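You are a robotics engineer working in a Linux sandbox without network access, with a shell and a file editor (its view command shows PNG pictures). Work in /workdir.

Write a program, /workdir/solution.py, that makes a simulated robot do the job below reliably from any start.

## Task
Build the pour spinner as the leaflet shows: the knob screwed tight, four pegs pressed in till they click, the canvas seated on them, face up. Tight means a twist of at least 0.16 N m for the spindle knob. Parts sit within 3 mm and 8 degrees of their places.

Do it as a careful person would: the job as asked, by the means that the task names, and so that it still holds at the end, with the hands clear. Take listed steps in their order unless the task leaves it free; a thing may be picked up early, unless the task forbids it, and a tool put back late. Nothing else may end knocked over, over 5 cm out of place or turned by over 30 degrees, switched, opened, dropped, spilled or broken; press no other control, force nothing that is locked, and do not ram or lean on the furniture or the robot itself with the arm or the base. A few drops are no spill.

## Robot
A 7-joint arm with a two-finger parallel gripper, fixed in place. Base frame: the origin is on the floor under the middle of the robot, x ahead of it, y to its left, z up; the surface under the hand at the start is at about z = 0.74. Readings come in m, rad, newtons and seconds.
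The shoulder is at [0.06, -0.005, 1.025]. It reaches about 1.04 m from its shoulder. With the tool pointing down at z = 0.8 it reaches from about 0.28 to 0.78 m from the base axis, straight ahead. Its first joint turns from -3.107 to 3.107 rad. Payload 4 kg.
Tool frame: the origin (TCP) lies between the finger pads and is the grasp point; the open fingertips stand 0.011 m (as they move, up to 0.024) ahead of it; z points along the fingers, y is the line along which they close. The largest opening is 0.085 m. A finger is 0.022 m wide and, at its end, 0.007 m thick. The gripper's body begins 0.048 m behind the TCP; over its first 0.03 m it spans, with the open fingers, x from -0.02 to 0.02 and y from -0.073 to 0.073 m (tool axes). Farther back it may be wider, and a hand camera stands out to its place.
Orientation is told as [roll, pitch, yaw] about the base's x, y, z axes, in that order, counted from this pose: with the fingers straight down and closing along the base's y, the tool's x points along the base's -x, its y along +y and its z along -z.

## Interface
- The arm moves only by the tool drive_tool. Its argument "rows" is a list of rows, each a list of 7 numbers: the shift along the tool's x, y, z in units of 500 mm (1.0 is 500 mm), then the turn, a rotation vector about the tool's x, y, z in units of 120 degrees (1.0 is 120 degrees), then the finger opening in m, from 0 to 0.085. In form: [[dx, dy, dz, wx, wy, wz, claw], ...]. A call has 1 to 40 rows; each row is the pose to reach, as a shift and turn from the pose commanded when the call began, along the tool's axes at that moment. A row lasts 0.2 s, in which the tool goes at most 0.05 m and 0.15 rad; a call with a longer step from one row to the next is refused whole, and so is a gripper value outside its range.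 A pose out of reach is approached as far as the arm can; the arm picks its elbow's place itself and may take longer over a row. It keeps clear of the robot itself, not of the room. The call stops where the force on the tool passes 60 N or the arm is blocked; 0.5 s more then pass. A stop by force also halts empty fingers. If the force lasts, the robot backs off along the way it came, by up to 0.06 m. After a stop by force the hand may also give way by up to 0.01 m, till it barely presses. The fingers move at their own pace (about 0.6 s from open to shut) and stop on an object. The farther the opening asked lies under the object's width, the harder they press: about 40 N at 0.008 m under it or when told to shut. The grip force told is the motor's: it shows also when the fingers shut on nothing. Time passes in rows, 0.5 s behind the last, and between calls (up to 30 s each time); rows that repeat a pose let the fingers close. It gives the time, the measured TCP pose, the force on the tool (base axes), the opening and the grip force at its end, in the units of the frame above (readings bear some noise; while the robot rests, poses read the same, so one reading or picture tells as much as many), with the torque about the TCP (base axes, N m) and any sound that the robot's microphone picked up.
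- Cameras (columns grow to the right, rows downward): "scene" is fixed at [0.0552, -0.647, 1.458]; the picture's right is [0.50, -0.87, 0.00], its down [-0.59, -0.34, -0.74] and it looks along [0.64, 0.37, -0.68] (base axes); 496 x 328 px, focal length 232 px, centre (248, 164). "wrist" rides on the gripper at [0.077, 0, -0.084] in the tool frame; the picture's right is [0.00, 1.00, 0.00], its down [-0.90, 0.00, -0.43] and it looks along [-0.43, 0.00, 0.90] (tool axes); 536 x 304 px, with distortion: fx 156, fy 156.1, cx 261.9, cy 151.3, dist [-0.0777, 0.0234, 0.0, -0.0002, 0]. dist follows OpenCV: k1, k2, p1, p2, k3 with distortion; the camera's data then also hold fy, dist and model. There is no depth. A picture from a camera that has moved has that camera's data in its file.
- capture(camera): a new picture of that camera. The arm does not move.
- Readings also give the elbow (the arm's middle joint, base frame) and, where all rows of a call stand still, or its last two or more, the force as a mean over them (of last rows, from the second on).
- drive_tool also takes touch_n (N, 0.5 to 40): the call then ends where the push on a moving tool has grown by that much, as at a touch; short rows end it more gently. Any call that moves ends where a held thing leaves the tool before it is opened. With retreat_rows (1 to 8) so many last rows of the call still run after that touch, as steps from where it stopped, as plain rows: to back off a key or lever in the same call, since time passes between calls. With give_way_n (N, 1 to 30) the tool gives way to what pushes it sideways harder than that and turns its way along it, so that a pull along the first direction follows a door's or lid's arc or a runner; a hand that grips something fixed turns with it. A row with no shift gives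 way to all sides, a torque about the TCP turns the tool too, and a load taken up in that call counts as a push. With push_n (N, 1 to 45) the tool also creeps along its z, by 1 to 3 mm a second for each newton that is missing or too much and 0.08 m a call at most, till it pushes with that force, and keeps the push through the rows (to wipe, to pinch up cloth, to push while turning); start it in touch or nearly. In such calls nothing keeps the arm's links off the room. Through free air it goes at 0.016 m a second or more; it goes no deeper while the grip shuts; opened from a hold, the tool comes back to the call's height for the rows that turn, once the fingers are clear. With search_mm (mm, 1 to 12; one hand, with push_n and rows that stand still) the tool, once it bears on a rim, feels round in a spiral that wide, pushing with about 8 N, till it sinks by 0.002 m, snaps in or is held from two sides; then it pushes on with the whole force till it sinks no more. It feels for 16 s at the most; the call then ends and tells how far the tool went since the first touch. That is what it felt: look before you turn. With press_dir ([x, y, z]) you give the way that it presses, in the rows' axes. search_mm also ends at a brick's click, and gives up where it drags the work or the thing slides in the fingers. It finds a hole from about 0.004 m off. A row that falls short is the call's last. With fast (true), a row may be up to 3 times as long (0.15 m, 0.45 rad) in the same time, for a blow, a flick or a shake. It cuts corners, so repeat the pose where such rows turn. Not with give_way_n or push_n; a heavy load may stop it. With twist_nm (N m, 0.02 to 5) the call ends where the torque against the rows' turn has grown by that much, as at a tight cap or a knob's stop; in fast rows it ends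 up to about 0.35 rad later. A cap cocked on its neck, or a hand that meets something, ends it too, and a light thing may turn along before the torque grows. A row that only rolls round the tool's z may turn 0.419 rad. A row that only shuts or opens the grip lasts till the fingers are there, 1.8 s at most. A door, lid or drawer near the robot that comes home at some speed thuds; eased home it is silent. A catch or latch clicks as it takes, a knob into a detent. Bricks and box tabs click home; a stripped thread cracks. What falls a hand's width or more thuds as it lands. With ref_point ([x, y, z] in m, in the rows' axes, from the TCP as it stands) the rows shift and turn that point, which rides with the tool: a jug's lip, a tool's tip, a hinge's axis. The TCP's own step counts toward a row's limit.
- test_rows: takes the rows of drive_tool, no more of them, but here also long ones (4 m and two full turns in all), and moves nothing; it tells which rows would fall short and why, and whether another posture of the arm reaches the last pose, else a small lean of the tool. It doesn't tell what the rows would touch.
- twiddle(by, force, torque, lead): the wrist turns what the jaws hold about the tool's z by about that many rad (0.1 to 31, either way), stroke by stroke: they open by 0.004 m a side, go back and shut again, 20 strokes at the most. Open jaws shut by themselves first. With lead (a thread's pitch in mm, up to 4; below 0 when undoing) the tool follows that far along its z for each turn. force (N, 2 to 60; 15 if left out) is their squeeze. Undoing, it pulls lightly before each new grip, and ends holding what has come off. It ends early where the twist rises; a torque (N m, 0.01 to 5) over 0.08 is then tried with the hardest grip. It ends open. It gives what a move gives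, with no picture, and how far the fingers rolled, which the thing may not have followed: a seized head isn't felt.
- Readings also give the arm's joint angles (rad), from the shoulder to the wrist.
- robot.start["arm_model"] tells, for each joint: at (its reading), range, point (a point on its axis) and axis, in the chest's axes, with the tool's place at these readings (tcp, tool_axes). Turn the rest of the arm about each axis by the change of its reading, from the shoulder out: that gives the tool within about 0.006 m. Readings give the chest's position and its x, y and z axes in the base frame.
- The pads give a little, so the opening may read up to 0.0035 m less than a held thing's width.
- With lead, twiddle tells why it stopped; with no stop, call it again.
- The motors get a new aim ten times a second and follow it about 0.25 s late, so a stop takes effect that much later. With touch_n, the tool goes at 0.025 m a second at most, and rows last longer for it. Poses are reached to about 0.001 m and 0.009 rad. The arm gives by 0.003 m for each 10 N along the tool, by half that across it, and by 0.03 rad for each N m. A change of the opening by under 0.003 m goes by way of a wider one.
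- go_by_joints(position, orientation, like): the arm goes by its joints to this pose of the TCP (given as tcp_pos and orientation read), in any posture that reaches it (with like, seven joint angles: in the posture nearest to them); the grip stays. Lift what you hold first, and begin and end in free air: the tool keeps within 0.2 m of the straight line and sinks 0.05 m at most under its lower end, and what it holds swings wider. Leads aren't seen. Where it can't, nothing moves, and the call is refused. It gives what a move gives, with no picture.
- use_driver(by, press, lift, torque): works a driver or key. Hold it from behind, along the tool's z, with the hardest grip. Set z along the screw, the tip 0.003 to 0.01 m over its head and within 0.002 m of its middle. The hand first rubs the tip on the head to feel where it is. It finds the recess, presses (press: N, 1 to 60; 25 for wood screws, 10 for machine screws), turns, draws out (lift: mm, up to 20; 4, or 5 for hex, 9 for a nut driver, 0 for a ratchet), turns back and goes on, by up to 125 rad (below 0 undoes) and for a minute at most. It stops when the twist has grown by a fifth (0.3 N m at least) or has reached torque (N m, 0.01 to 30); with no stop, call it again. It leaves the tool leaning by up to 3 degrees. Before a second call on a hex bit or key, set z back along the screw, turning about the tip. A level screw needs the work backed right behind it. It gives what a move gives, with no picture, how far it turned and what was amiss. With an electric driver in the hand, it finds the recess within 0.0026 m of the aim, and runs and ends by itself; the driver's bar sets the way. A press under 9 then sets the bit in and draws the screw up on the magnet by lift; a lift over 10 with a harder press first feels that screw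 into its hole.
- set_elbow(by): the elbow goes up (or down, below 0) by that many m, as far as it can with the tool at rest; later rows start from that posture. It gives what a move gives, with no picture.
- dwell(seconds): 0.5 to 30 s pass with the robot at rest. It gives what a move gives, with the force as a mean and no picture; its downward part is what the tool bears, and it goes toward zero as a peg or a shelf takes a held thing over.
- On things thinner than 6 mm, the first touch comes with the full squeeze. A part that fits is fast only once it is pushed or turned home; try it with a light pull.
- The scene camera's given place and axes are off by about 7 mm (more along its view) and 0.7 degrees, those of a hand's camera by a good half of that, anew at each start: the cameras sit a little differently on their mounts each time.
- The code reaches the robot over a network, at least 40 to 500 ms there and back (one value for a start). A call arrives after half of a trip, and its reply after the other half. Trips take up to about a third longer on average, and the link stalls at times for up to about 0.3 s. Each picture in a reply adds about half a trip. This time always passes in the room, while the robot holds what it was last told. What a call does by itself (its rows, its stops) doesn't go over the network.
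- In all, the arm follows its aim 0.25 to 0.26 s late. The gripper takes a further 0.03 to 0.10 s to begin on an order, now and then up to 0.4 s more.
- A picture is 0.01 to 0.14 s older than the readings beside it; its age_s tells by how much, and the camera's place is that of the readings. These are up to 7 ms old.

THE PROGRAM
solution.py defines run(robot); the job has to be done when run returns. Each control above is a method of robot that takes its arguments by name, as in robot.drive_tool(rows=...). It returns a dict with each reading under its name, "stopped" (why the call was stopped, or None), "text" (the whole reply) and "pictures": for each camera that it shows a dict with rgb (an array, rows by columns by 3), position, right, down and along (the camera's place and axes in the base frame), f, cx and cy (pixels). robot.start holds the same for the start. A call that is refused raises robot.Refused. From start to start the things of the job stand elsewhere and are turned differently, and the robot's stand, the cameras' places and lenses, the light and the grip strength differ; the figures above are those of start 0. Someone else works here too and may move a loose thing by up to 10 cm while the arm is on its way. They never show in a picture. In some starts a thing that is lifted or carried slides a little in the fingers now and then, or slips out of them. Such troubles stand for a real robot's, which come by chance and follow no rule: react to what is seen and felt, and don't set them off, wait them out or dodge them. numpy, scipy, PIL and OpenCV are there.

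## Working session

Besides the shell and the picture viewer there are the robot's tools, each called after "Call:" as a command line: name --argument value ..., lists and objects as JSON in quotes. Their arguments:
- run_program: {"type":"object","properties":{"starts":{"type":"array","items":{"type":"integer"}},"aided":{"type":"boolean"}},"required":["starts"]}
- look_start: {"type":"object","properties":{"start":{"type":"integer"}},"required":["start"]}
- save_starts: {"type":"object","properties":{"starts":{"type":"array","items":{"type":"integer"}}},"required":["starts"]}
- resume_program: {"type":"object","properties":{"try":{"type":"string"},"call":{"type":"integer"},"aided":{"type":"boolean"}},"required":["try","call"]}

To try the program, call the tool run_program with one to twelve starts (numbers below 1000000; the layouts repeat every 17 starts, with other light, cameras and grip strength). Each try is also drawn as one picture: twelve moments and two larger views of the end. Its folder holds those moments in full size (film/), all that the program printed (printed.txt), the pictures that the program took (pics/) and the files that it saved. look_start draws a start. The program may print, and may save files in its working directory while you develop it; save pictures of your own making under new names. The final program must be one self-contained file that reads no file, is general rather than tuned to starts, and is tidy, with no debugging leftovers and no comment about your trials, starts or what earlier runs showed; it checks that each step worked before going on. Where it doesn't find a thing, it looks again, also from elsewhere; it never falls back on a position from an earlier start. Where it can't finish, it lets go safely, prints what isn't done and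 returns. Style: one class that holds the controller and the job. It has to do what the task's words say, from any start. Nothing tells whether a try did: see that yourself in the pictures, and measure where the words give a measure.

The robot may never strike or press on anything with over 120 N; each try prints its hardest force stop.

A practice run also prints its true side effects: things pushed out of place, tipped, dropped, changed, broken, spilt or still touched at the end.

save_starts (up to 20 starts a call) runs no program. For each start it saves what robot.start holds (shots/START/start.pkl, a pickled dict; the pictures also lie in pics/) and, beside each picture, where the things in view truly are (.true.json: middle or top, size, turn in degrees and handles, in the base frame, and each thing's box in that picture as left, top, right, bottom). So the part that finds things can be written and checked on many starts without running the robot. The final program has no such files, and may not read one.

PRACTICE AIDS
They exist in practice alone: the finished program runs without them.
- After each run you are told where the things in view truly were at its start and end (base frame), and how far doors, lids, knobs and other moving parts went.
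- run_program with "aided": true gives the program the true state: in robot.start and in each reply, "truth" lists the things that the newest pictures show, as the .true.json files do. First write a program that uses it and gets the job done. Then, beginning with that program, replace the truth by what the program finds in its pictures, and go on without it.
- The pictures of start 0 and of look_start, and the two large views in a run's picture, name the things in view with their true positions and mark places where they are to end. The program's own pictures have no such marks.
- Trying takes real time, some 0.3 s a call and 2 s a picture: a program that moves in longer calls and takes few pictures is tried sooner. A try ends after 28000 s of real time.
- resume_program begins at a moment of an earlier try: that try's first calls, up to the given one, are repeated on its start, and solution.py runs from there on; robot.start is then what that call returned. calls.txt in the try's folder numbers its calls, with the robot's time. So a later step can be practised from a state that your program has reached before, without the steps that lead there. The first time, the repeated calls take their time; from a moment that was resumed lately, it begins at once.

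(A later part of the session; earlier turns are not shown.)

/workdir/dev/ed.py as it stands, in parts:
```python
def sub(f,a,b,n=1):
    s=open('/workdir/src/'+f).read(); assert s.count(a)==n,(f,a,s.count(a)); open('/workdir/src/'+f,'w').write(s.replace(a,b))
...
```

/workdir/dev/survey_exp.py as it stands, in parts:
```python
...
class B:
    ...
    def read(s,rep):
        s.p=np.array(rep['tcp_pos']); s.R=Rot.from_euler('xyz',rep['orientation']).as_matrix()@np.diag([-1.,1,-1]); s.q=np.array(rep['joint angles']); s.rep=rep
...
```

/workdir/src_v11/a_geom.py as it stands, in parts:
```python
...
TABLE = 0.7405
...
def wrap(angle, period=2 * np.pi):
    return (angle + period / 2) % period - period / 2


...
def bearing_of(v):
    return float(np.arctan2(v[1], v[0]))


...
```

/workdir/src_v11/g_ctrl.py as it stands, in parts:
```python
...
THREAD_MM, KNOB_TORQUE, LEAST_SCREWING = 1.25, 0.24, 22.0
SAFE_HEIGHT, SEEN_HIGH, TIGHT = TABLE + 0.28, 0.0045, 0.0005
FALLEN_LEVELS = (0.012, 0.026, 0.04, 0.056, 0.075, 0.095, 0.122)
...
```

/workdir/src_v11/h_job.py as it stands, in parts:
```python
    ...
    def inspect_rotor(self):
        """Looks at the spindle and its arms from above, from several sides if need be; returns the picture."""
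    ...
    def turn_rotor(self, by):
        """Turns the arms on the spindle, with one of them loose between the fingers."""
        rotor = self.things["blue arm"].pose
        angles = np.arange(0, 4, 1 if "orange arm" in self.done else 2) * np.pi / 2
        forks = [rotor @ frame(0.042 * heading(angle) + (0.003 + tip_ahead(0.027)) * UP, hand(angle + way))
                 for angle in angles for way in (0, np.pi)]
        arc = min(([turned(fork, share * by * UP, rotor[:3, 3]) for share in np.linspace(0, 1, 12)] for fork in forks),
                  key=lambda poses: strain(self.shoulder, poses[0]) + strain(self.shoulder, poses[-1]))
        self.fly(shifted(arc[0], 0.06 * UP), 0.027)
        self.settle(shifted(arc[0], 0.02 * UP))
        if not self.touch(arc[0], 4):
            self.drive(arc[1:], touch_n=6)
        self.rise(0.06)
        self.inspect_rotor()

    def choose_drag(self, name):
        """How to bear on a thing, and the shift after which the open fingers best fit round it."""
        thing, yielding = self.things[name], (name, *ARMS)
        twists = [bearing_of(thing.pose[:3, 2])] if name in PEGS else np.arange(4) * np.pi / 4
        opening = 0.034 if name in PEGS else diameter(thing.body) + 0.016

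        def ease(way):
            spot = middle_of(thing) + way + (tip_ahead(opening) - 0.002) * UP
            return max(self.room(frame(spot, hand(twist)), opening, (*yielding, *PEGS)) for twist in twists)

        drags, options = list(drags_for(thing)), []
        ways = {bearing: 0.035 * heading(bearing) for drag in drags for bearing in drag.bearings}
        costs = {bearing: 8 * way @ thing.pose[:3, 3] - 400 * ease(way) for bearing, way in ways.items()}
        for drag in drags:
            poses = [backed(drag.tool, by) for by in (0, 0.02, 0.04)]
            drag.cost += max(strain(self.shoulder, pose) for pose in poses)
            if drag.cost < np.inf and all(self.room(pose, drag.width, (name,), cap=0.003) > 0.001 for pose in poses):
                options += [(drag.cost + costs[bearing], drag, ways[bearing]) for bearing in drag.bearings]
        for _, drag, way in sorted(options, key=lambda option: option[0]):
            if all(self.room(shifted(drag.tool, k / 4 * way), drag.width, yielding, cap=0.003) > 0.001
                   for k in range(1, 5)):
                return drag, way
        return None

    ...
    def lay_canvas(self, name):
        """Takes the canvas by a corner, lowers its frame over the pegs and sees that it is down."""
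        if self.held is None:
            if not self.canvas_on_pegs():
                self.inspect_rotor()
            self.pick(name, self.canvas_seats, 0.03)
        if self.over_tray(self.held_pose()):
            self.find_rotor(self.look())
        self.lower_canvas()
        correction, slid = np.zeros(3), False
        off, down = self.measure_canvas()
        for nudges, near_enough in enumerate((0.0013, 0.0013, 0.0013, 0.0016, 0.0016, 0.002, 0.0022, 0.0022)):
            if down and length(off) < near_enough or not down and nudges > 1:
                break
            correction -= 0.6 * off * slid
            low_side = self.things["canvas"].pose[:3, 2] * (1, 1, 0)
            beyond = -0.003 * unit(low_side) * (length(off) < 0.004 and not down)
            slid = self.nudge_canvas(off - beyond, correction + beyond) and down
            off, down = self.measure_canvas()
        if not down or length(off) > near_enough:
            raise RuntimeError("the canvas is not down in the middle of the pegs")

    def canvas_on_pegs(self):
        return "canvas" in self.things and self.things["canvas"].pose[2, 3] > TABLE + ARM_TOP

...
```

```bash
cd /workdir; cat > /tmp/e.py <<'EOF'
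exec(open('/workdir/dev/ed.py').read())
sub('h_job.py','''            if not self.canvas_on_pegs():
                self.inspect_rotor()
            self.pick''','''            if not self.canvas_on_pegs():
                self.square_rotor()
            self.pick''')
sub('h_job.py','''    def choose_drag(self, name):
''','''    def square_rotor(self):
        """Turns the arms back to the way they were laid, which has a corner of the canvas face the robot."""
        self.inspect_rotor()
        for _ in range(3):
            by = wrap(np.pi / 2 - bearing_of(self.things["blue arm"].pose[:3, 0]), np.pi)
            if abs(by) > 0.08:
                self.turn_rotor(by)

    def choose_drag(self, name):
''')
EOF
python /tmp/e.py; dev/mk
```

```text
2177 solution.py
```

Call:
run_program --starts '[284,285,286,287,288,289,290,291,292,293,294,295]' --aided true

```text
start 284: the program ran to its end; ended at 684 s after 320 calls; force stops 0; side effects: none; picture: runs/049_start284/film.png
truly, at the start (base frame, m): ball bearing middle [0.756, -0.001, 0.745], turned 88.0 degrees; hub disc middle [0.715, -0.087, 0.747], turned -143.0 degrees; brass collar middle [0.6, -0.135, 0.745], turned 56.0 degrees; blue spinner arm middle [0.428, -0.157, 0.747], turned 71.0 degrees; orange spinner arm middle [0.602, 0.016, 0.747], turned -116.0 degrees; square canvas middle [0.781, -0.654, 0.788], turned -100.0 degrees; canvas peg middle [0.485, -0.355, 0.767], turned 164.0 degrees; canvas peg middle [0.463, -0.289, 0.767], turned -70.0 degrees; canvas peg middle [0.433, -0.484, 0.767], turned 26.0 degrees; spindle knob middle [0.672, 0.188, 0.749], turned -172.0 degrees; spinner base middle [0.671, -0.32, 0.785], turned -90.0 degrees; peg rack middle [0.647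, -0.536, 0.748], turned -92.0 degrees
truly, at the end (base frame, m): blue spinner arm middle [0.671, -0.32, 0.802], turned 94.0 degrees; orange spinner arm middle [0.671, -0.321, 0.802], turned -176.0 degrees; square canvas middle [0.671, -0.321, 0.854], turned -42.0 degrees; spinner base middle [0.671, -0.32, 0.785], turned -90.0 degrees; pour spinner leaflet middle [0.939, -0.296, 0.873], turned -89.0 degrees; peg rack middle [0.647, -0.536, 0.748], turned -92.0 degrees
The pour spinner is built.

start 285: the program ran to its end; ended at 646 s after 300 calls; force stops 0; side effects: none; picture: runs/049_start285/film.png
truly, at the start (base frame, m): ball bearing middle [0.511, 0.199, 0.745], turned -115.0 degrees; hub disc middle [0.627, 0.242, 0.747], turned -168.0 degrees; brass collar middle [0.356, 0.031, 0.745], turned 11.0 degrees; blue spinner arm middle [0.399, -0.072, 0.747], turned 40.0 degrees; orange spinner arm middle [0.602, 0.003, 0.747], turned 43.0 degrees; square canvas middle [0.685, -0.598, 0.788], turned -84.0 degrees; canvas peg middle [0.485, -0.41, 0.767], turned -102.0 degrees; canvas peg middle [0.635, -0.386, 0.767], turned 58.0 degrees; canvas peg middle [0.67, -0.397, 0.75], turned -86.0 degrees; canvas peg middle [0.451, -0.236, 0.767], turned -29.0 degrees; spindle knob middle [0.749, 0.003, 0.749], turned 178.0 degrees; spinner base middle [0.621, -0.22, 0.785], turned -90.0 degrees; blue squeeze bottle middle [0.906, 0.14, 0.819], turned -90.0 degrees
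truly, at the end (base frame, m): blue spinner arm middle [0.621, -0.22, 0.802], turned -91.0 degrees; orange spinner arm middle [0.621, -0.22, 0.802], turned 0.0 degrees; square canvas middle [0.622, -0.222, 0.854], turned -135.0 degrees; spinner base middle [0.621, -0.22, 0.785], turned -90.0 degrees; pour spinner leaflet middle [0.883, -0.271, 0.873], turned -89.0 degrees; peg rack middle [0.663, -0.45, 0.748], turned -56.0 degrees
The pour spinner is built.

start 286: the program ran to its end; ended at 919 s after 414 calls; force stops 0; side effects: none; picture: runs/049_start286/film.png
truly, at the start (base frame, m): ball bearing middle [0.717, -0.108, 0.745], turned -166.0 degrees; hub disc middle [0.616, 0.045, 0.747], turned 96.0 degrees; blue spinner arm middle [0.449, 0.089, 0.747], turned 40.0 degrees; orange spinner arm middle [0.565, -0.05, 0.747], turned -25.0 degrees; square canvas middle [0.608, -0.698, 0.788], turned -116.0 degrees; canvas peg middle [0.454, -0.384, 0.767], turned 139.0 degrees; canvas peg middle [0.696, -0.547, 0.75], turned 170.0 degrees; canvas peg middle [0.485, -0.561, 0.767], turned -150.0 degrees; canvas peg middle [0.818, -0.571, 0.767], turned -133.0 degrees; spindle knob middle [0.635, -0.149, 0.749], turned -69.0 degrees; spinner base middle [0.621, -0.32, 0.785], turned -90.0 degrees
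truly, at the end (base frame, m): blue spinner arm middle [0.621, -0.32, 0.802], turned -92.0 degrees; orange spinner arm middle [0.621, -0.32, 0.802], turned -2.0 degrees; square canvas middle [0.621, -0.32, 0.854], turned -137.0 degrees; spinner base middle [0.621, -0.32, 0.785], turned -90.0 degrees; peg rack middle [0.611, -0.501, 0.748], turned -88.0 degrees; pour spinner leaflet middle [0.879, -0.313, 0.873], turned -94.0 degrees
the peg 2 slipped out of the fingers; trying again
The pour spinner is built.

start 287: the program ran to its end; ended at 668 s after 307 calls; force stops 0; side effects: none; picture: runs/049_start287/film.png
truly, at the start (base frame, m): ball bearing middle [0.622, -0.1, 0.745], turned -10.0 degrees; hub disc middle [0.435, -0.188, 0.747], turned 127.0 degrees; brass collar middle [0.622, 0.007, 0.745], turned 12.0 degrees; blue spinner arm middle [0.734, 0.153, 0.747], turned -35.0 degrees; orange spinner arm middle [0.495, 0.138, 0.747], turned 3.0 degrees; square canvas middle [0.589, -0.654, 0.788], turned -72.0 degrees; canvas peg middle [0.374, -0.378, 0.767], turned -96.0 degrees; canvas peg middle [0.74, -0.537, 0.767], turned -92.0 degrees; canvas peg middle [0.456, -0.361, 0.767], turned 177.0 degrees; canvas peg middle [0.676, -0.526, 0.767], turned 85.0 degrees; spindle knob middle [0.393, -0.053, 0.749], turned -83.0 degrees; spinner base middle [0.621, -0.27, 0.785], turned -90.0 degrees; peg rack middle [0.606, -0.46, 0.748], turned -90.0 degrees
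truly, at the end (base frame, m): blue spinner arm middle [0.621, -0.271, 0.802], turned -94.0 degrees; orange spinner arm middle [0.621, -0.271, 0.802], turned -3.0 degrees; square canvas middle [0.621, -0.27, 0.854], turned -138.0 degrees; spinner base middle [0.621, -0.27, 0.785], turned -90.0 degrees; peg rack middle [0.606, -0.46, 0.748], turned -90.0 degrees; pour spinner leaflet middle [0.892, -0.261, 0.873], turned -90.0 degrees
The pour spinner is built.

start 288: the program ran to its end; ended at 648 s after 289 calls; force stops 0; side effects: none; picture: runs/049_start288/film.png
truly, at the start (base frame, m): ball bearing middle [0.689, 0.08, 0.745], turned 143.0 degrees; hub disc middle [0.769, -0.018, 0.747], turned 65.0 degrees; brass collar middle [0.547, 0.107, 0.745], turned 163.0 degrees; blue spinner arm middle [0.406, 0.018, 0.747], turned -144.0 degrees; orange spinner arm middle [0.79, 0.272, 0.747], turned 174.0 degrees; square canvas middle [0.716, -0.541, 0.788], turned -107.0 degrees; canvas peg middle [0.429, -0.427, 0.767], turned -124.0 degrees; canvas peg middle [0.393, -0.295, 0.767], turned -152.0 degrees; canvas peg middle [0.503, -0.167, 0.767], turned 156.0 degrees; canvas peg middle [0.485, -0.281, 0.767], turned -166.0 degrees; spindle knob middle [0.553, 0.022, 0.749], turned -95.0 degrees; spinner base middle [0.671, -0.22, 0.785], turned -90.0 degrees; peg rack middle [0.656, -0.41, 0.748], turned -90.0 degrees
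truly, at the end (base frame, m): blue spinner arm middle [0.671, -0.22, 0.802], turned 91.0 degrees; orange spinner arm middle [0.671, -0.22, 0.802], turned 180.0 degrees; square canvas middle [0.672, -0.22, 0.854], turned -134.0 degrees; spinner base middle [0.671, -0.22, 0.785], turned -90.0 degrees; pour spinner leaflet middle [0.932, -0.203, 0.873], turned -87.0 degrees; peg rack middle [0.656, -0.41, 0.748], turned -90.0 degrees; canvas rest middle [0.716, -0.541, 0.76], turned -107.0 degrees
The pour spinner is built.

start 289: the program ran to its end; ended at 911 s after 404 calls; force stops 0; side effects: none; picture: runs/049_start289/film.png
truly, at the start (base frame, m): ball bearing middle [0.501, 0.108, 0.745], turned -154.0 degrees; hub disc middle [0.684, -0.111, 0.747], turned -69.0 degrees; brass collar middle [0.331, -0.234, 0.745], turned 91.0 degrees; blue spinner arm middle [0.771, 0.033, 0.747], turned -102.0 degrees; orange spinner arm middle [0.519, -0.041, 0.747], turned 103.0 degrees; square canvas middle [0.72, -0.623, 0.788], turned -89.0 degrees; canvas peg middle [0.371, -0.54, 0.75], turned 111.0 degrees; canvas peg middle [0.388, -0.355, 0.767], turned 135.0 degrees; canvas peg middle [0.451, -0.349, 0.767], turned -141.0 degrees; spindle knob middle [0.654, 0.019, 0.749], turned 99.0 degrees; peg rack middle [0.475, -0.498, 0.748], turned -91.0 degrees
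truly, at the end (base frame, m): blue spinner arm middle [0.621, -0.32, 0.802], turned 83.0 degrees; orange spinner arm middle [0.621, -0.32, 0.802], turned 174.0 degrees; square canvas middle [0.62, -0.321, 0.854], turned -49.0 degrees; spinner base middle [0.621, -0.32, 0.785], turned -90.0 degrees; pour spinner leaflet middle [0.874, -0.291, 0.873], turned -91.0 degrees; peg rack middle [0.476, -0.498, 0.748], turned -91.0 degrees; canvas rest middle [0.72, -0.623, 0.76], turned -89.0 degrees
The pour spinner is built.

start 290: the program ran to its end; ended at 660 s after 301 calls; force stops 0; side effects: none; picture: runs/049_start290/film.png
truly, at the start (base frame, m): ball bearing middle [0.474, -0.147, 0.745], turned -57.0 degrees; hub disc middle [0.348, -0.086, 0.747], turned 93.0 degrees; brass collar middle [0.657, -0.133, 0.745], turned -20.0 degrees; blue spinner arm middle [0.611, -0.191, 0.747], turned -1.0 degrees; orange spinner arm middle [0.641, -0.011, 0.747], turned 80.0 degrees; square canvas middle [0.672, -0.743, 0.788], turned -97.0 degrees; canvas peg middle [0.393, -0.524, 0.767], turned 2.0 degrees; canvas peg middle [0.696, -0.623, 0.767], turned -118.0 degrees; canvas peg middle [0.338, -0.574, 0.767], turned -3.0 degrees; canvas peg middle [0.362, -0.431, 0.767], turned -117.0 degrees; spindle knob middle [0.717, -0.037, 0.749], turned 9.0 degrees
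truly, at the end (base frame, m): blue spinner arm middle [0.621, -0.37, 0.802], turned -91.0 degrees; orange spinner arm middle [0.621, -0.37, 0.802], turned -1.0 degrees; square canvas middle [0.621, -0.37, 0.853], turned -136.0 degrees; spinner base middle [0.621, -0.37, 0.785], turned -90.0 degrees; pour spinner leaflet middle [0.869, -0.402, 0.873], turned -90.0 degrees; peg rack middle [0.606, -0.56, 0.748], turned -90.0 degrees
The pour spinner is built.

start 291: the program ran to its end; ended at 760 s after 339 calls; force stops 0; side effects: none; picture: runs/049_start291/film.png
truly, at the start (base frame, m): ball bearing middle [0.65, -0.036, 0.745], turned -69.0 degrees; hub disc middle [0.49, -0.119, 0.747], turned 169.0 degrees; brass collar middle [0.774, -0.036, 0.745], turned -5.0 degrees; blue spinner arm middle [0.626, -0.121, 0.747], turned 24.0 degrees; orange spinner arm middle [0.709, 0.178, 0.747], turned -119.0 degrees; square canvas middle [0.596, -0.685, 0.788], turned -103.0 degrees; canvas peg middle [0.715, -0.558, 0.767], turned -69.0 degrees; canvas peg middle [0.438, -0.473, 0.767], turned 22.0 degrees; canvas peg middle [0.431, -0.289, 0.767], turned -28.0 degrees; canvas peg middle [0.479, -0.553, 0.767], turned -116.0 degrees; spindle knob middle [0.5, -0.032, 0.749], turned 26.0 degrees
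truly, at the end (base frame, m): blue spinner arm middle [0.671, -0.32, 0.802], turned -93.0 degrees; orange spinner arm middle [0.671, -0.32, 0.802], turned 176.0 degrees; square canvas middle [0.67, -0.32, 0.854], turned -138.0 degrees; spinner base middle [0.671, -0.32, 0.785], turned -90.0 degrees; peg rack middle [0.656, -0.51, 0.748], turned -90.0 degrees; pour spinner leaflet middle [0.936, -0.333, 0.873], turned -90.0 degrees
the blue arm slipped out of the fingers; trying again
The pour spinner is built.

start 292: the program ran to its end; ended at 1192 s after 501 calls; force stops 0; side effects: none; picture: runs/049_start292/film.png
truly, at the start (base frame, m): ball bearing middle [0.738, 0.089, 0.745], turned -31.0 degrees; hub disc middle [0.659, 0.054, 0.747], turned -111.0 degrees; brass collar middle [0.497, -0.188, 0.745], turned 148.0 degrees; blue spinner arm middle [0.511, -0.061, 0.747], turned -47.0 degrees; orange spinner arm middle [0.68, -0.151, 0.747], turned -150.0 degrees; square canvas middle [0.693, -0.736, 0.788], turned -88.0 degrees; canvas peg middle [0.443, -0.493, 0.767], turned -70.0 degrees; canvas peg middle [0.432, -0.444, 0.767], turned 71.0 degrees; canvas peg middle [0.419, -0.569, 0.767], turned 69.0 degrees; canvas peg middle [0.721, -0.62, 0.767], turned 159.0 degrees; spindle knob middle [0.662, -0.054, 0.749], turned -112.0 degrees; spinner base middle [0.621, -0.37, 0.785], turned -90.0 degrees
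truly, at the end (base frame, m): blue spinner arm middle [0.621, -0.37, 0.802], turned -94.0 degrees; orange spinner arm middle [0.621, -0.37, 0.802], turned -3.0 degrees; square canvas middle [0.621, -0.37, 0.853], turned -139.0 degrees; canvas peg middle [0.549, -0.365, 0.828], turned -54.0 degrees; spinner base middle [0.621, -0.37, 0.785], turned -90.0 degrees; peg rack middle [0.606, -0.56, 0.748], turned -90.0 degrees; pour spinner leaflet middle [0.893, -0.33, 0.873], turned -91.0 degrees
the orange arm slipped out of the fingers; trying again
the peg 3 slipped out of the fingers; trying again
the peg 3 slipped out of the fingers; trying again
The pour spinner is built.

start 293: the program ran to its end; ended at 768 s after 286 calls; force stops 0; side effects: none; picture: runs/049_start293/film.png
truly, at the start (base frame, m): ball bearing middle [0.84, 0.095, 0.745], turned -86.0 degrees; hub disc middle [0.653, -0.128, 0.747], turned -88.0 degrees; brass collar middle [0.575, 0.015, 0.745], turned -152.0 degrees; blue spinner arm middle [0.612, -0.048, 0.747], turned 169.0 degrees; orange spinner arm middle [0.426, -0.119, 0.747], turned 63.0 degrees; square canvas middle [0.636, -0.603, 0.788], turned -94.0 degrees; canvas peg middle [0.421, -0.517, 0.767], turned 179.0 degrees; canvas peg middle [0.398, -0.288, 0.767], turned -52.0 degrees; canvas peg middle [0.365, -0.414, 0.767], turned -97.0 degrees; canvas peg middle [0.598, -0.483, 0.767], turned -55.0 degrees; spindle knob middle [0.744, 0.07, 0.749], turned 11.0 degrees
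truly, at the end (base frame, m): blue spinner arm middle [0.621, -0.32, 0.802], turned 86.0 degrees; orange spinner arm middle [0.621, -0.321, 0.802], turned -4.0 degrees; square canvas middle [0.622, -0.32, 0.854], turned -48.0 degrees; spinner base middle [0.621, -0.32, 0.785], turned -90.0 degrees; pour spinner leaflet middle [0.873, -0.26, 0.873], turned -87.0 degrees; peg rack middle [0.606, -0.51, 0.748], turned -90.0 degrees; canvas rest middle [0.636, -0.603, 0.76], turned -94.0 degrees
The pour spinner is built.

start 294: the program ran to its end; ended at 671 s after 303 calls; force stops 0; side effects: none; picture: runs/049_start294/film.png
truly, at the start (base frame, m): ball bearing middle [0.593, 0.428, 0.745], turned 144.0 degrees; hub disc middle [0.685, 0.263, 0.747], turned -155.0 degrees; brass collar middle [0.367, 0.07, 0.745], turned 21.0 degrees; blue spinner arm middle [0.62, 0.119, 0.747], turned -7.0 degrees; orange spinner arm middle [0.5, 0.289, 0.747], turned 14.0 degrees; square canvas middle [0.743, -0.431, 0.788], turned -76.0 degrees; canvas peg middle [0.649, -0.251, 0.75], turned 151.0 degrees; canvas peg middle [0.55, -0.372, 0.767], turned -34.0 degrees; canvas peg middle [0.761, -0.242, 0.767], turned -59.0 degrees; canvas peg middle [0.425, -0.102, 0.767], turned -39.0 degrees; spindle knob middle [0.425, 0.128, 0.749], turned -161.0 degrees
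truly, at the end (base frame, m): hub disc middle [0.621, -0.07, 0.788], turned 163.0 degrees; blue spinner arm middle [0.621, -0.07, 0.802], turned -89.0 degrees; orange spinner arm middle [0.621, -0.07, 0.802], turned 1.0 degrees; square canvas middle [0.622, -0.07, 0.854], turned -134.0 degrees; canvas peg middle [0.55, -0.071, 0.828], turned -14.0 degrees; canvas peg middle [0.619, 0.001, 0.828], turned -16.0 degrees; spinner base middle [0.621, -0.07, 0.785], turned -90.0 degrees; pour spinner leaflet middle [0.895, -0.06, 0.873], turned -91.0 degrees; peg rack middle [0.6, -0.3, 0.748], turned -86.0 degrees
The pour spinner is built.

start 295: the program ran to its end; ended at 703 s after 332 calls; force stops 0; side effects: none; picture: runs/049_start295/film.png
truly, at the start (base frame, m): ball bearing middle [0.768, -0.074, 0.745], turned -6.0 degrees; hub disc middle [0.769, 0.061, 0.747], turned -68.0 degrees; brass collar middle [0.76, -0.15, 0.745], turned 5.0 degrees; blue spinner arm middle [0.653, -0.069, 0.747], turned 70.0 degrees; orange spinner arm middle [0.41, -0.253, 0.747], turned 142.0 degrees; square canvas middle [0.61, -0.654, 0.788], turned -89.0 degrees; canvas peg middle [0.571, -0.493, 0.767], turned -89.0 degrees; canvas peg middle [0.49, -0.402, 0.767], turned -164.0 degrees; canvas peg middle [0.465, -0.504, 0.767], turned 69.0 degrees; canvas peg middle [0.674, -0.482, 0.75], turned 26.0 degrees; spindle knob middle [0.566, -0.003, 0.749], turned 25.0 degrees
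truly, at the end (base frame, m): blue spinner arm middle [0.671, -0.32, 0.802], turned -86.0 degrees; orange spinner arm middle [0.671, -0.32, 0.802], turned -176.0 degrees; square canvas middle [0.672, -0.32, 0.854], turned -132.0 degrees; spinner base middle [0.671, -0.32, 0.785], turned -90.0 degrees; pour spinner leaflet middle [0.938, -0.413, 0.873], turned -89.0 degrees; peg rack middle [0.708, -0.547, 0.748], turned -113.0 degrees
The pour spinner is built.
```

```bash
cd /workdir; cp -r src src_v12; cat > dev/canv.sh <<'EOF'
for d in /workdir/runs/$1_start*; do echo "--- $d touches: $(sed -n '/== lay_canvas/,$p' $d/log.txt | grep -c 'touch.* z')"; sed -n '/== lay_canvas/,$p' $d/log.txt | grep "rotor T\|rotor F\|turn_rotor\|grip canvas\|seated\|by_joints" | cut -c1-125; done
EOF
bash dev/canv.sh 049; grep "PRINT\|== \|confirm False\|grasp False" runs/049_start289/log.txt | cut -c1-140
```

```text
--- /workdir/runs/049_start284 touches: 2
  rotor True sup 0.68/674 yaw 94.6 blue arm true [0.671, -0.32, 0.802] err [-1.3 -0.5 -0.2] tilt 0.5/0 yawerr -0.4 
== turn_rotor  #239
  rotor True sup 0.60/672 yaw 93.5 blue arm true [0.671, -0.32, 0.802] err [-0.8 -0.8 -0.1] tilt 0.8/0 yawerr -0.5 
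  grip canvas direct True cost 2.94 lean 73 open 0.045 posture [ 0.64  0.76 -1.02] 
  seated True off [-1.4  0.2 -0.1] canvas true [0.67, -0.32, 0.854] err [-1.1  0.1 -1.1] tilt 0.4/0 yawerr 0.1 
== by_joints  #283
  seated True off [-1.7  0.4  0.8] canvas true [0.67, -0.32, 0.854] err [-0.7 -0.2 -0.2] tilt 0.3/0 yawerr -0.1 
  seated True off [-0.1 -1.   0.4] canvas true [0.671, -0.321, 0.854] err [-0.7 -0.6 -0.6] tilt 0.3/0 yawerr 0.0 
--- /workdir/runs/049_start285 touches: 1
  rotor True sup 0.67/671 yaw -90.6 blue arm true [0.621, -0.22, 0.802] err [-0.1 -0.7  0.1] tilt 0.6/0 yawerr 0.4 
  grip canvas direct True cost 1.69 lean 82 open 0.041 posture [0.49 1.24 1.39] 
  seated True off [-1.4  0.4  0.4] canvas true [0.62, -0.22, 0.854] err [-0.3 -1.  -0.6] tilt 0.4/0 yawerr 0.2 
== by_joints  #281
  seated True off [ 0.4 -1.2  0.5] canvas true [0.622, -0.222, 0.854] err [-0.  -0.2 -0.5] tilt 0.3/0 yawerr 0.4 
--- /workdir/runs/049_start286 touches: 2
  rotor True sup 0.63/697 yaw -96.5 blue arm true [0.621, -0.32, 0.802] err [-1.  -0.4 -0.2] tilt 0.4/0 yawerr 0.5 
== turn_rotor  #361
  rotor True sup 0.51/687 yaw -94.8 blue arm true [0.621, -0.32, 0.802] err [-1.  -0.2 -0. ] tilt 0.8/0 yawerr 1.2 
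== turn_rotor  #371
  rotor True sup 0.52/696 yaw -93.2 blue arm true [0.621, -0.32, 0.802] err [-0.9 -0.4  0.1] tilt 0.9/0 yawerr 1.8 
  grip canvas direct True cost 2.44 lean 77 open 0.045 posture [0.55 1.02 1.75] 
  seated True off [0.6 0.8 0.4] canvas true [0.621, -0.32, 0.854] err [-0.   0.  -0.6] tilt 0.3/0 yawerr -0.1 
--- /workdir/runs/049_start287 touches: 1
  rotor True sup 0.65/649 yaw 86.6 blue arm true [0.621, -0.271, 0.802] err [-0.5  0.4 -0.5] tilt 0.5/0 yawerr 0.6 
  grip canvas direct True cost 1.57 lean 82 open 0.037 posture [0.53 1.2  1.18] 
  seated True off [-1.4  0.4  0.5] canvas true [0.62, -0.27, 0.854] err [-0.3 -0.1 -0.5] tilt 0.3/0 yawerr -0.2 
== by_joints  #287
  seated True off [-0.6 -0.2  0.5] canvas true [0.621, -0.27, 0.854] err [-0.3 -0.9 -0.5] tilt 0.3/1 yawerr -0.2 
--- /workdir/runs/049_start288 touches: 1
  rotor True sup 0.68/711 yaw -89.5 blue arm true [0.671, -0.22, 0.802] err [-1.   0.4 -0.7] tilt 0.3/0 yawerr 0.5 
  grip canvas direct True cost 2.51 lean 76 open 0.045 posture [0.51 1.06 1.56] 
  seated True off [-1.7 -2.9 -0.5] canvas true [0.669, -0.223, 0.854] err [-1.6 -2.5 -1.5] tilt 0.3/0 yawerr -0.6 
  seated True off [-1.9 -2.8 -0.2] canvas true [0.669, -0.223, 0.854] err [ 0.1  0.3 -1.2] tilt 0.4/0 yawerr -0.4 
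  seated True off [1.5 1.3 0.3] canvas true [0.673, -0.219, 0.854] err [-0.   0.7 -0.7] tilt 0.4/0 yawerr 0.1 
  seated True off [0.6 0.6 0.1] canvas true [0.672, -0.22, 0.854] err [-0.1  0.5 -0.9] tilt 0.3/0 yawerr 0.3 
--- /workdir/runs/049_start289 touches: 25
  rotor True sup 0.61/698 yaw -93.9 blue arm true [0.621, -0.32, 0.802] err [-0.1 -1.  -0.4] tilt 0.7/0 yawerr 0.1 
  grip canvas direct True cost 2.13 lean 81 open 0.045 posture [ 0.53  1.08 -1.64] 
  seated True off [-1.1 -0.7  0.8] canvas true [0.62, -0.321, 0.854] err [ 0.1 -0.9 -0.2] tilt 0.5/0 yawerr -0.2 
--- /workdir/runs/049_start290 touches: 5
  rotor True sup 0.63/707 yaw -92.8 blue arm true [0.621, -0.37, 0.802] err [-0.1  0.1 -0.1] tilt 0.3/0 yawerr 0.2 
  grip canvas direct True cost 2.12 lean 79 open 0.045 posture [0.57 0.86 1.36] 
  seated True off [ 0.3 -3.3  1. ] canvas true [0.622, -0.373, 0.854] err [-0.4 -0.3 -0. ] tilt 0.1/0 yawerr -0.0 
  seated True off [-0.6  0.3  0.9] canvas true [0.621, -0.37, 0.853] err [-0.4  0.3  0.9] tilt 0.0/0 yawerr -0.4 
--- /workdir/runs/049_start291 touches: 10
  rotor True sup 0.64/688 yaw -93.5 blue arm true [0.671, -0.32, 0.802] err [-0.4  0.2 -0.2] tilt 0.3/0 yawerr -0.5 
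  grip canvas direct True cost 1.61 lean 82 open 0.037 posture [0.49 1.23 1.45] 
  seated True off [ 0.5 -2.6  0.6] canvas true [0.672, -0.323, 0.854] err [-1.   0.5 -0.4] tilt 0.3/0 yawerr 0.4 
== by_joints  #314
  seated True off [-1.   0.5  0.5] canvas true [0.67, -0.32, 0.854] err [-0.5  0.6 -0.5] tilt 0.1/0 yawerr -0.2 
--- /workdir/runs/049_start292 touches: 3
  rotor True sup 0.59/680 yaw 84.9 blue arm true [0.621, -0.37, 0.802] err [-1.2 -0.4 -0.2] tilt 0.3/0 yawerr 0.9 
== turn_rotor  #448
  rotor True sup 0.55/675 yaw 86.4 blue arm true [0.621, -0.37, 0.802] err [-0.9 -0.2 -0.1] tilt 0.9/0 yawerr 0.4 
  grip canvas direct True cost 2.01 lean 79 open 0.041 posture [0.59 0.84 1.19] 
  seated True off [0.9 1.6 0.3] canvas true [0.622, -0.369, 0.853] err [-0.4 -0.3  0.3] tilt 0.2/0 yawerr 0.3 
  seated True off [-0.5 -0.1  0.1] canvas true [0.621, -0.37, 0.853] err [-0.8 -0.8  0.1] tilt 0.2/0 yawerr 0.4 
--- /workdir/runs/049_start293 touches: 1
  rotor True sup 0.65/664 yaw 79.3 blue arm true [0.621, -0.32, 0.802] err [-0.4 -1.2  0. ] tilt 0.2/0 yawerr -0.7 
== turn_rotor  #231
  rotor True sup 0.50/667 yaw 86.1 blue arm true [0.621, -0.32, 0.802] err [-0.5 -0.7  0. ] tilt 1.5/0 yawerr 2.1 
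  grip canvas direct True cost 2.38 lean 77 open 0.045 posture [0.46 1.2  1.44] 
  seated True off [-0.9 -3.3  0.5] canvas true [0.621, -0.324, 0.854] err [-0.6 -0.5 -0.5] tilt 0.1/0 yawerr -0.3 
== by_joints  #267
  seated True off [-0.2  0.3  0.4] canvas true [0.622, -0.32, 0.854] err [-1.  -0.9 -0.6] tilt 0.3/1 yawerr -0.4 
--- /workdir/runs/049_start294 touches: 3
  rotor True sup 0.61/648 yaw 90.9 blue arm true [0.621, -0.07, 0.802] err [-0.7 -1.1 -0.3] tilt 0.5/0 yawerr 1.9 
  grip canvas direct True cost 2.63 lean 82 open 0.045 posture [0.46 1.35 1.28] 
  seated True off [ 0.9 -0.2  0.6] canvas true [0.622, -0.07, 0.854] err [-0.7 -1.1 -0.4] tilt 0.3/0 yawerr 0.5 
--- /workdir/runs/049_start295 touches: 1
  rotor True sup 0.70/661 yaw -78.3 blue arm true [0.671, -0.32, 0.802] err [-0.3 -0.1 -0. ] tilt 0.6/0 yawerr -0.3 
== turn_rotor  #284
  rotor True sup 0.52/686 yaw -86.6 blue arm true [0.671, -0.32, 0.802] err [-0.2  0.1  0. ] tilt 0.7/0 yawerr -0.6 
  grip canvas direct True cost 1.60 lean 82 open 0.037 posture [0.48 1.26 1.38] 
  seated True off [-1.5  1.7  1.3] canvas true [0.67, -0.319, 0.854] err [0.3 0.5 0.3] tilt 0.8/1 yawerr -0.3 
== by_joints  #320
  seated True off [-0.  -0.2  1.2] canvas true [0.672, -0.32, 0.854] err [-0.4 -0.2  0.2] tilt 0.7/1 yawerr 0.4 
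== by_joints  #22
== stack bearing #24
== stack hub #44
== stack blue arm #63
  grasp False w 0.0378 
  confirm False sup 0.04/363 blue arm true [0.839, 0.095, 0.747] err [-67.6 -63.2   0. ] tilt 0.0/0 yawerr -1.1 
== search blue arm #76
== put_down  #90
== search blue arm #94
== stack orange arm #144
== stack collar #161
== stack knob #176
== press_peg peg 1 #200
== press_peg peg 2 #217
== press_peg peg 3 #231
== press_peg peg 4 #248
== put_down  #255
  confirm False sup 0.35/131 peg 4 true [0.621, -0.063, 0.767] err [-0.6  0.8  0.5] tilt 0.0/0 
== search peg 4 #262
== by_joints  #266
== lay_canvas canvas #287
== inspect_rotor  #287
PRINT The pour spinner is built.
```

```bash
cd /workdir; for s in 289 291; do sed -n '/== lay_canvas/,/seated/p' runs/049_start$s/log.txt | grep -A1 "touch_n" | grep -v "^--" | paste - - | awk '{$2="";$3="";$4="";$5=""; print}' | sed 's/stopped in row.*aske//' | cut -c1-150; done; sed -n '/== lay_canvas/,/#315/p' runs/049_start289/log.txt | cut -c1-140
```

```text
#299     [0.6436, -0.5597, 0.7961] F [0.5, -0.2, 0.1] [-0.02, 0.0, -0.01] w 0.0452 t 756.6 touch False
#308     [0.5089, -0.3094, 0.8564] F [0.3, 0.2, 1.3] [0.09, -0.09, 0.0] w 0.012 t 770.4  touch True z 0.1097
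#312     [0.5041, -0.3076, 0.8592] F [0.1, -0.5, 0.1] [-0.05, -0.02, -0.03] w 0.012 t 775.9  touch True z 0.1120
#316     [0.5061, -0.3118, 0.8558] F [0.1, -0.3, 0.0] [0.06, -0.08, 0.0] w 0.012 t 781.9  touch True z 0.1097
#320     [0.5019, -0.3096, 0.8562] F [0.6, 0.0, -0.1] [0.06, -0.08, 0.03] w 0.012 t 787.7  touch True z 0.1095
#325     [0.5117, -0.3097, 0.8574] F [0.6, -0.4, 0.0] [-0.03, 0.02, -0.04] w 0.012 t 794.6  touch True z 0.1108
#328     [0.5113, -0.3132, 0.8586] F [-0.3, 0.1, 0.5] [-0.01, 0.05, 0.05] w 0.012 t 799.2  touch True z 0.1114
#331     [0.4981, -0.3072, 0.8593] F [0.5, -0.4, 0.4] [-0.03, -0.03, 0.01] w 0.012 t 803.4  touch True z 0.1126
#334     [0.4985, -0.3113, 0.8569] F [0.3, -0.1, 0.8] [0.04, -0.04, 0.03] w 0.012 t 808.0  touch True z 0.1103
#339     [0.5102, -0.3065, 0.8571] F [-0.7, 0.1, -0.4] [-0.03, 0.01, -0.03] w 0.012 t 814.9  touch True z 0.1107
#343     [0.5014, -0.3057, 0.8564] F [0.7, -0.5, 0.1] [-0.1, -0.11, -0.03] w 0.012 t 820.8  touch True z 0.1098
#346     [0.5082, -0.3147, 0.8593] F [-0.8, 0.1, 0.3] [0.05, 0.0, -0.02] w 0.012 t 825.3  touch True z 0.1123
#349     [0.5017, -0.3132, 0.8558] F [0.0, 0.3, 0.9] [0.11, -0.08, 0.0] w 0.012 t 830.1  touch True z 0.1097
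#352     [0.4951, -0.309, 0.8586] F [0.9, -0.6, -0.3] [0.02, -0.01, -0.01] w 0.012 t 834.8  touch True z 0.1122
#355     [0.5049, -0.3049, 0.8561] F [0.1, -0.2, -0.4] [-0.09, -0.01, -0.04] w 0.012 t 839.5  touch True z 0.1099
#359     [0.5056, -0.3144, 0.859] F [-0.2, -0.8, 0.1] [0.02, -0.01, 0.02] w 0.012 t 845.0  touch True z 0.1123
#362     [0.5155, -0.3119, 0.8591] F [-0.3, -0.7, 0.6] [-0.08, 0.02, -0.03] w 0.012 t 849.4  touch True z 0.1118
#366     [0.4953, -0.3059, 0.8587] F [-0.6, -0.5, -0.6] [-0.06, -0.04, -0.04] w 0.012 t 855.0  touch True z 0.1123
#369     [0.4949, -0.314, 0.8555] F [-0.5, 0.7, 1.0] [0.07, -0.14, 0.01] w 0.012 t 860.0  touch True z 0.1094
#373     [0.499, -0.3049, 0.8578] F [0.3, -0.3, 0.9] [-0.1, -0.08, 0.02] w 0.012 t 865.7  touch True z 0.1108
#376     [0.4983, -0.3136, 0.8567] F [0.1, -0.6, -0.3] [0.04, -0.05, 0.0] w 0.012 t 870.6  touch True z 0.1099
#380     [0.4908, -0.3064, 0.858] F [0.3, 0.5, 0.7] [-0.03, -0.15, 0.0] w 0.012 t 876.3  touch True z 0.1118
#386     [0.4911, -0.3109, 0.8587] F [1.1, 0.0, 0.5] [0.02, -0.09, -0.04] w 0.012 t 883.9  touch True z 0.1122
#389     [0.5125, -0.3053, 0.8575] F [0.8, 0.3, -0.3] [-0.1, -0.04, -0.03] w 0.012 t 888.5  touch True z 0.1107
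#392     [0.5109, -0.316, 0.8587] F [0.5, -0.2, 0.0] [0.01, 0.03, 0.0] w 0.012 t 892.9  touch True z 0.1120
#395     [0.5085, -0.3095, 0.8533] F [-0.1, 0.5, -0.4] [0.01, 0.1, -0.04] w 0.012 t 897.4 touch False z 0.1060
#261     [0.5362, -0.6001, 0.7936] F [0.8, 0.4, -1.3] [0.0, -0.01, 0.01] w 0.0371 t 630.2 touch False
#271     [0.6769, -0.2053, 0.8597] F [-0.5, -0.5, -1.0] [-0.04, -0.01, -0.02] w 0.0119 t 647.1  touch True z 0.1125
#274     [0.6748, -0.2035, 0.8595] F [1.2, -0.2, 0.3] [-0.11, -0.06, 0.05] w 0.0119 t 651.2  touch True z 0.1123
#278     [0.6794, -0.2032, 0.855] F [0.5, 0.1, 0.3] [-0.11, -0.13, 0.14] w 0.0116 t 656.6  touch True z 0.1075
#283     [0.6771, -0.1999, 0.8595] F [0.6, 0.0, 0.1] [-0.09, -0.05, 0.06] w 0.0121 t 663.1  touch True z 0.1122
#288     [0.6745, -0.2093, 0.8598] F [0.5, -0.2, 0.2] [0.03, -0.03, 0.02] w 0.0121 t 670.1  touch True z 0.1122
#291     [0.6796, -0.2091, 0.8582] F [0.2, 1.1, 0.8] [-0.01, -0.04, 0.01] w 0.0121 t 674.4  touch True z 0.1109
#295     [0.6759, -0.1964, 0.8586] F [0.6, 0.1, -0.9] [-0.08, 0.01, 0.03] w 0.0121 t 679.6  touch True z 0.1123
#300     [0.6793, -0.196, 0.8607] F [0.4, -0.3, 0.3] [-0.09, 0.02, 0.04] w 0.0121 t 686.3  touch True z 0.1134
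#304     [0.6736, -0.2061, 0.8606] F [0.5, 0.1, 0.1] [0.03, -0.01, 0.0] w 0.0121 t 691.6  touch True z 0.1134
#307     [0.681, -0.2065, 0.8529] F [0.9, 0.3, -1.1] [0.13, 0.01, -0.01] w 0.0121 t 695.9 touch False z 0.1046
== lay_canvas canvas #287
== inspect_rotor  #287
    #288 drive 4  [0.5942, -0.3076, 0.9282] F [0.0, 0.0, 0.1] [0.02, 0.03, 0.01] w 0.0853 t 738.0  
  look v62 #289 
  spindle sup 0.51/892 [ 0.6213 -0.3212] tray true [0.621, -0.32, 0.785] err [ 0.3 -1.2  0. ] tilt 0.0/0 
  rotor True sup 0.61/698 yaw -93.9 blue arm true [0.621, -0.32, 0.802] err [-0.1 -1.  -0.4] tilt 0.7/0 yawerr 0.1 
  grip canvas direct True cost 2.13 lean 81 open 0.045 posture [ 0.53  1.08 -1.64] 
    #290 drive 9  [0.6456, -0.5529, 0.8813] F [0.5, -0.1, -0.6] [-0.01, 0.0, -0.04] w 0.0853 t 742.0  
  look v63 #291 
  confirm True sup 0.80/300 canvas true [0.72, -0.623, 0.788] err [-0.8 -1.5  0. ] tilt 0.0/0 yawerr 0.3 
    #292 drive 4  [0.6374, -0.5471, 0.8816] F [0.2, 0.2, -1.2] [-0.03, -0.03, -0.02] w 0.0452 t 744.2  
    #293 drive 4  [0.6289, -0.5401, 0.8822] F [-0.3, 0.3, 0.4] [0.0, 0.05, -0.06] w 0.0452 t 746.6  
    #294 drive 4  [0.6215, -0.5339, 0.8831] F [0.5, -0.3, -0.3] [-0.02, 0.02, -0.01] w 0.0452 t 748.2  
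    #295 drive 4  [0.613, -0.5281, 0.8816] F [-0.4, -0.7, 0.2] [0.0, 0.01, -0.01] w 0.0452 t 749.9  
    #296 drive 2  [0.6135, -0.5268, 0.8201] F [0.0, 0.4, 0.1] [-0.05, -0.02, -0.02] w 0.0452 t 751.1  
    #297 drive 1  [0.6297, -0.5451, 0.8076] F [-0.5, -0.5, 0.7] [-0.01, 0.0, 0.03] w 0.0452 t 752.1  
    #298 drive 1  [0.628, -0.5442, 0.8081] F [-0.4, 0.1, 0.1] [-0.02, -0.01, -0.01] w 0.0452 t 753.2  
    #299 drive 13 {'touch_n': 4} [0.6436, -0.5597, 0.7961] F [0.5, -0.2, 0.1] [-0.02, 0.0, -0.01] w 0.0452 t 756.6  
  touch False 
    #300 drive 3  [0.6423, -0.5516, 0.8108] F [0.5, -0.6, 0.4] [0.02, 0.0, -0.01] w 0.0452 t 758.1  
    #301 drive 1  [0.6421, -0.5505, 0.8101] F [0.2, 0.2, 0.5] [0.05, 0.05, -0.01] w 0.0117 t 759.5  
    #302 drive 3  [0.6432, -0.5507, 0.8509] F [-0.4, -0.1, 0.2] [0.05, 0.09, 0.01] w 0.012 t 760.9  
  grasp True w 0.012 
    #303 drive 4  [0.6025, -0.4824, 0.9151] F [0.1, 0.2, -0.9] [0.07, 0.1, 0.03] w 0.012 t 762.8  
    #304 drive 4  [0.5296, -0.3473, 0.9143] F [-0.1, -0.7, -1.1] [0.03, 0.07, 0.04] w 0.012 t 764.4  
    #305 drive 2  [0.509, -0.3097, 0.8813] F [0.3, 0.0, -0.4] [0.02, 0.08, -0.01] w 0.012 t 765.7  
    #306 drive 2  [0.5095, -0.3103, 0.867] F [-0.2, 0.4, -0.2] [0.0, 0.08, 0.02] w 0.012 t 766.9  
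    #307 drive 1  [0.5084, -0.3098, 0.8683] F [-0.3, 0.6, -0.7] [0.04, 0.07, -0.01] w 0.012 t 767.9  
    #308 drive 8 {'touch_n': 2.5} [0.5089, -0.3094, 0.8564] F [0.3, 0.2, 1.3] [0.09, -0.09, 0.0] w 0.012 t 770.4 stopped in row 8: the force
  touch True z 0.1097 
    #309 drive 2  [0.5096, -0.3101, 0.8689] F [0.3, -0.1, -0.4] [0.02, 0.09, 0.01] w 0.012 t 771.6  
    #310 drive 1  [0.5057, -0.3073, 0.8676] F [0.2, -0.1, -0.8] [0.02, 0.04, 0.0] w 0.012 t 772.6  
    #311 drive 1  [0.5057, -0.3084, 0.8683] F [0.6, 0.5, -0.8] [-0.03, 0.1, 0.0] w 0.012 t 773.6  
    #312 drive 8 {'touch_n': 2.5} [0.5041, -0.3076, 0.8592] F [0.1, -0.5, 0.1] [-0.05, -0.02, -0.03] w 0.012 t 775.9 stopped in row 8: the f
  touch True z 0.1120 
    #313 drive 1  [0.5041, -0.3073, 0.8677] F [-0.2, 0.6, 0.0] [-0.02, 0.07, -0.01] w 0.012 t 776.9  
    #314 drive 1  [0.5042, -0.3114, 0.8682] F [1.0, -0.1, -0.8] [0.0, 0.08, -0.02] w 0.012 t 778.1  
    #315 drive 1  [0.5049, -0.3123, 0.8686] F [0.2, -0.5, -1.1] [0.02, 0.1, -0.01] w 0.012 t 779.1  
```

```bash
cd /workdir; cat > /tmp/e.py <<'EOF'
exec(open('/workdir/dev/ed.py').read())
sub('h_job.py','''        rotor = self.things["blue arm"].pose
        angles = np.arange(0, 4''','''        rotor, by = self.things["blue arm"].pose, by + FORK_PLAY * np.sign(by)
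        angles = np.arange(0, 4''')
sub('h_job.py','np.linspace(0, 1, 12)] for fork','np.linspace(0, 1, 15)] for fork')
sub('g_ctrl.py','''SAFE_HEIGHT, SEEN_HIGH, TIGHT = TABLE + 0.28, 0.0045, 0.0005''','''SAFE_HEIGHT, SEEN_HIGH, TIGHT, FORK_PLAY = TABLE + 0.28, 0.0045, 0.0005, 0.06''')
EOF
python /tmp/e.py; dev/mk
```

```text
2177 solution.py
```

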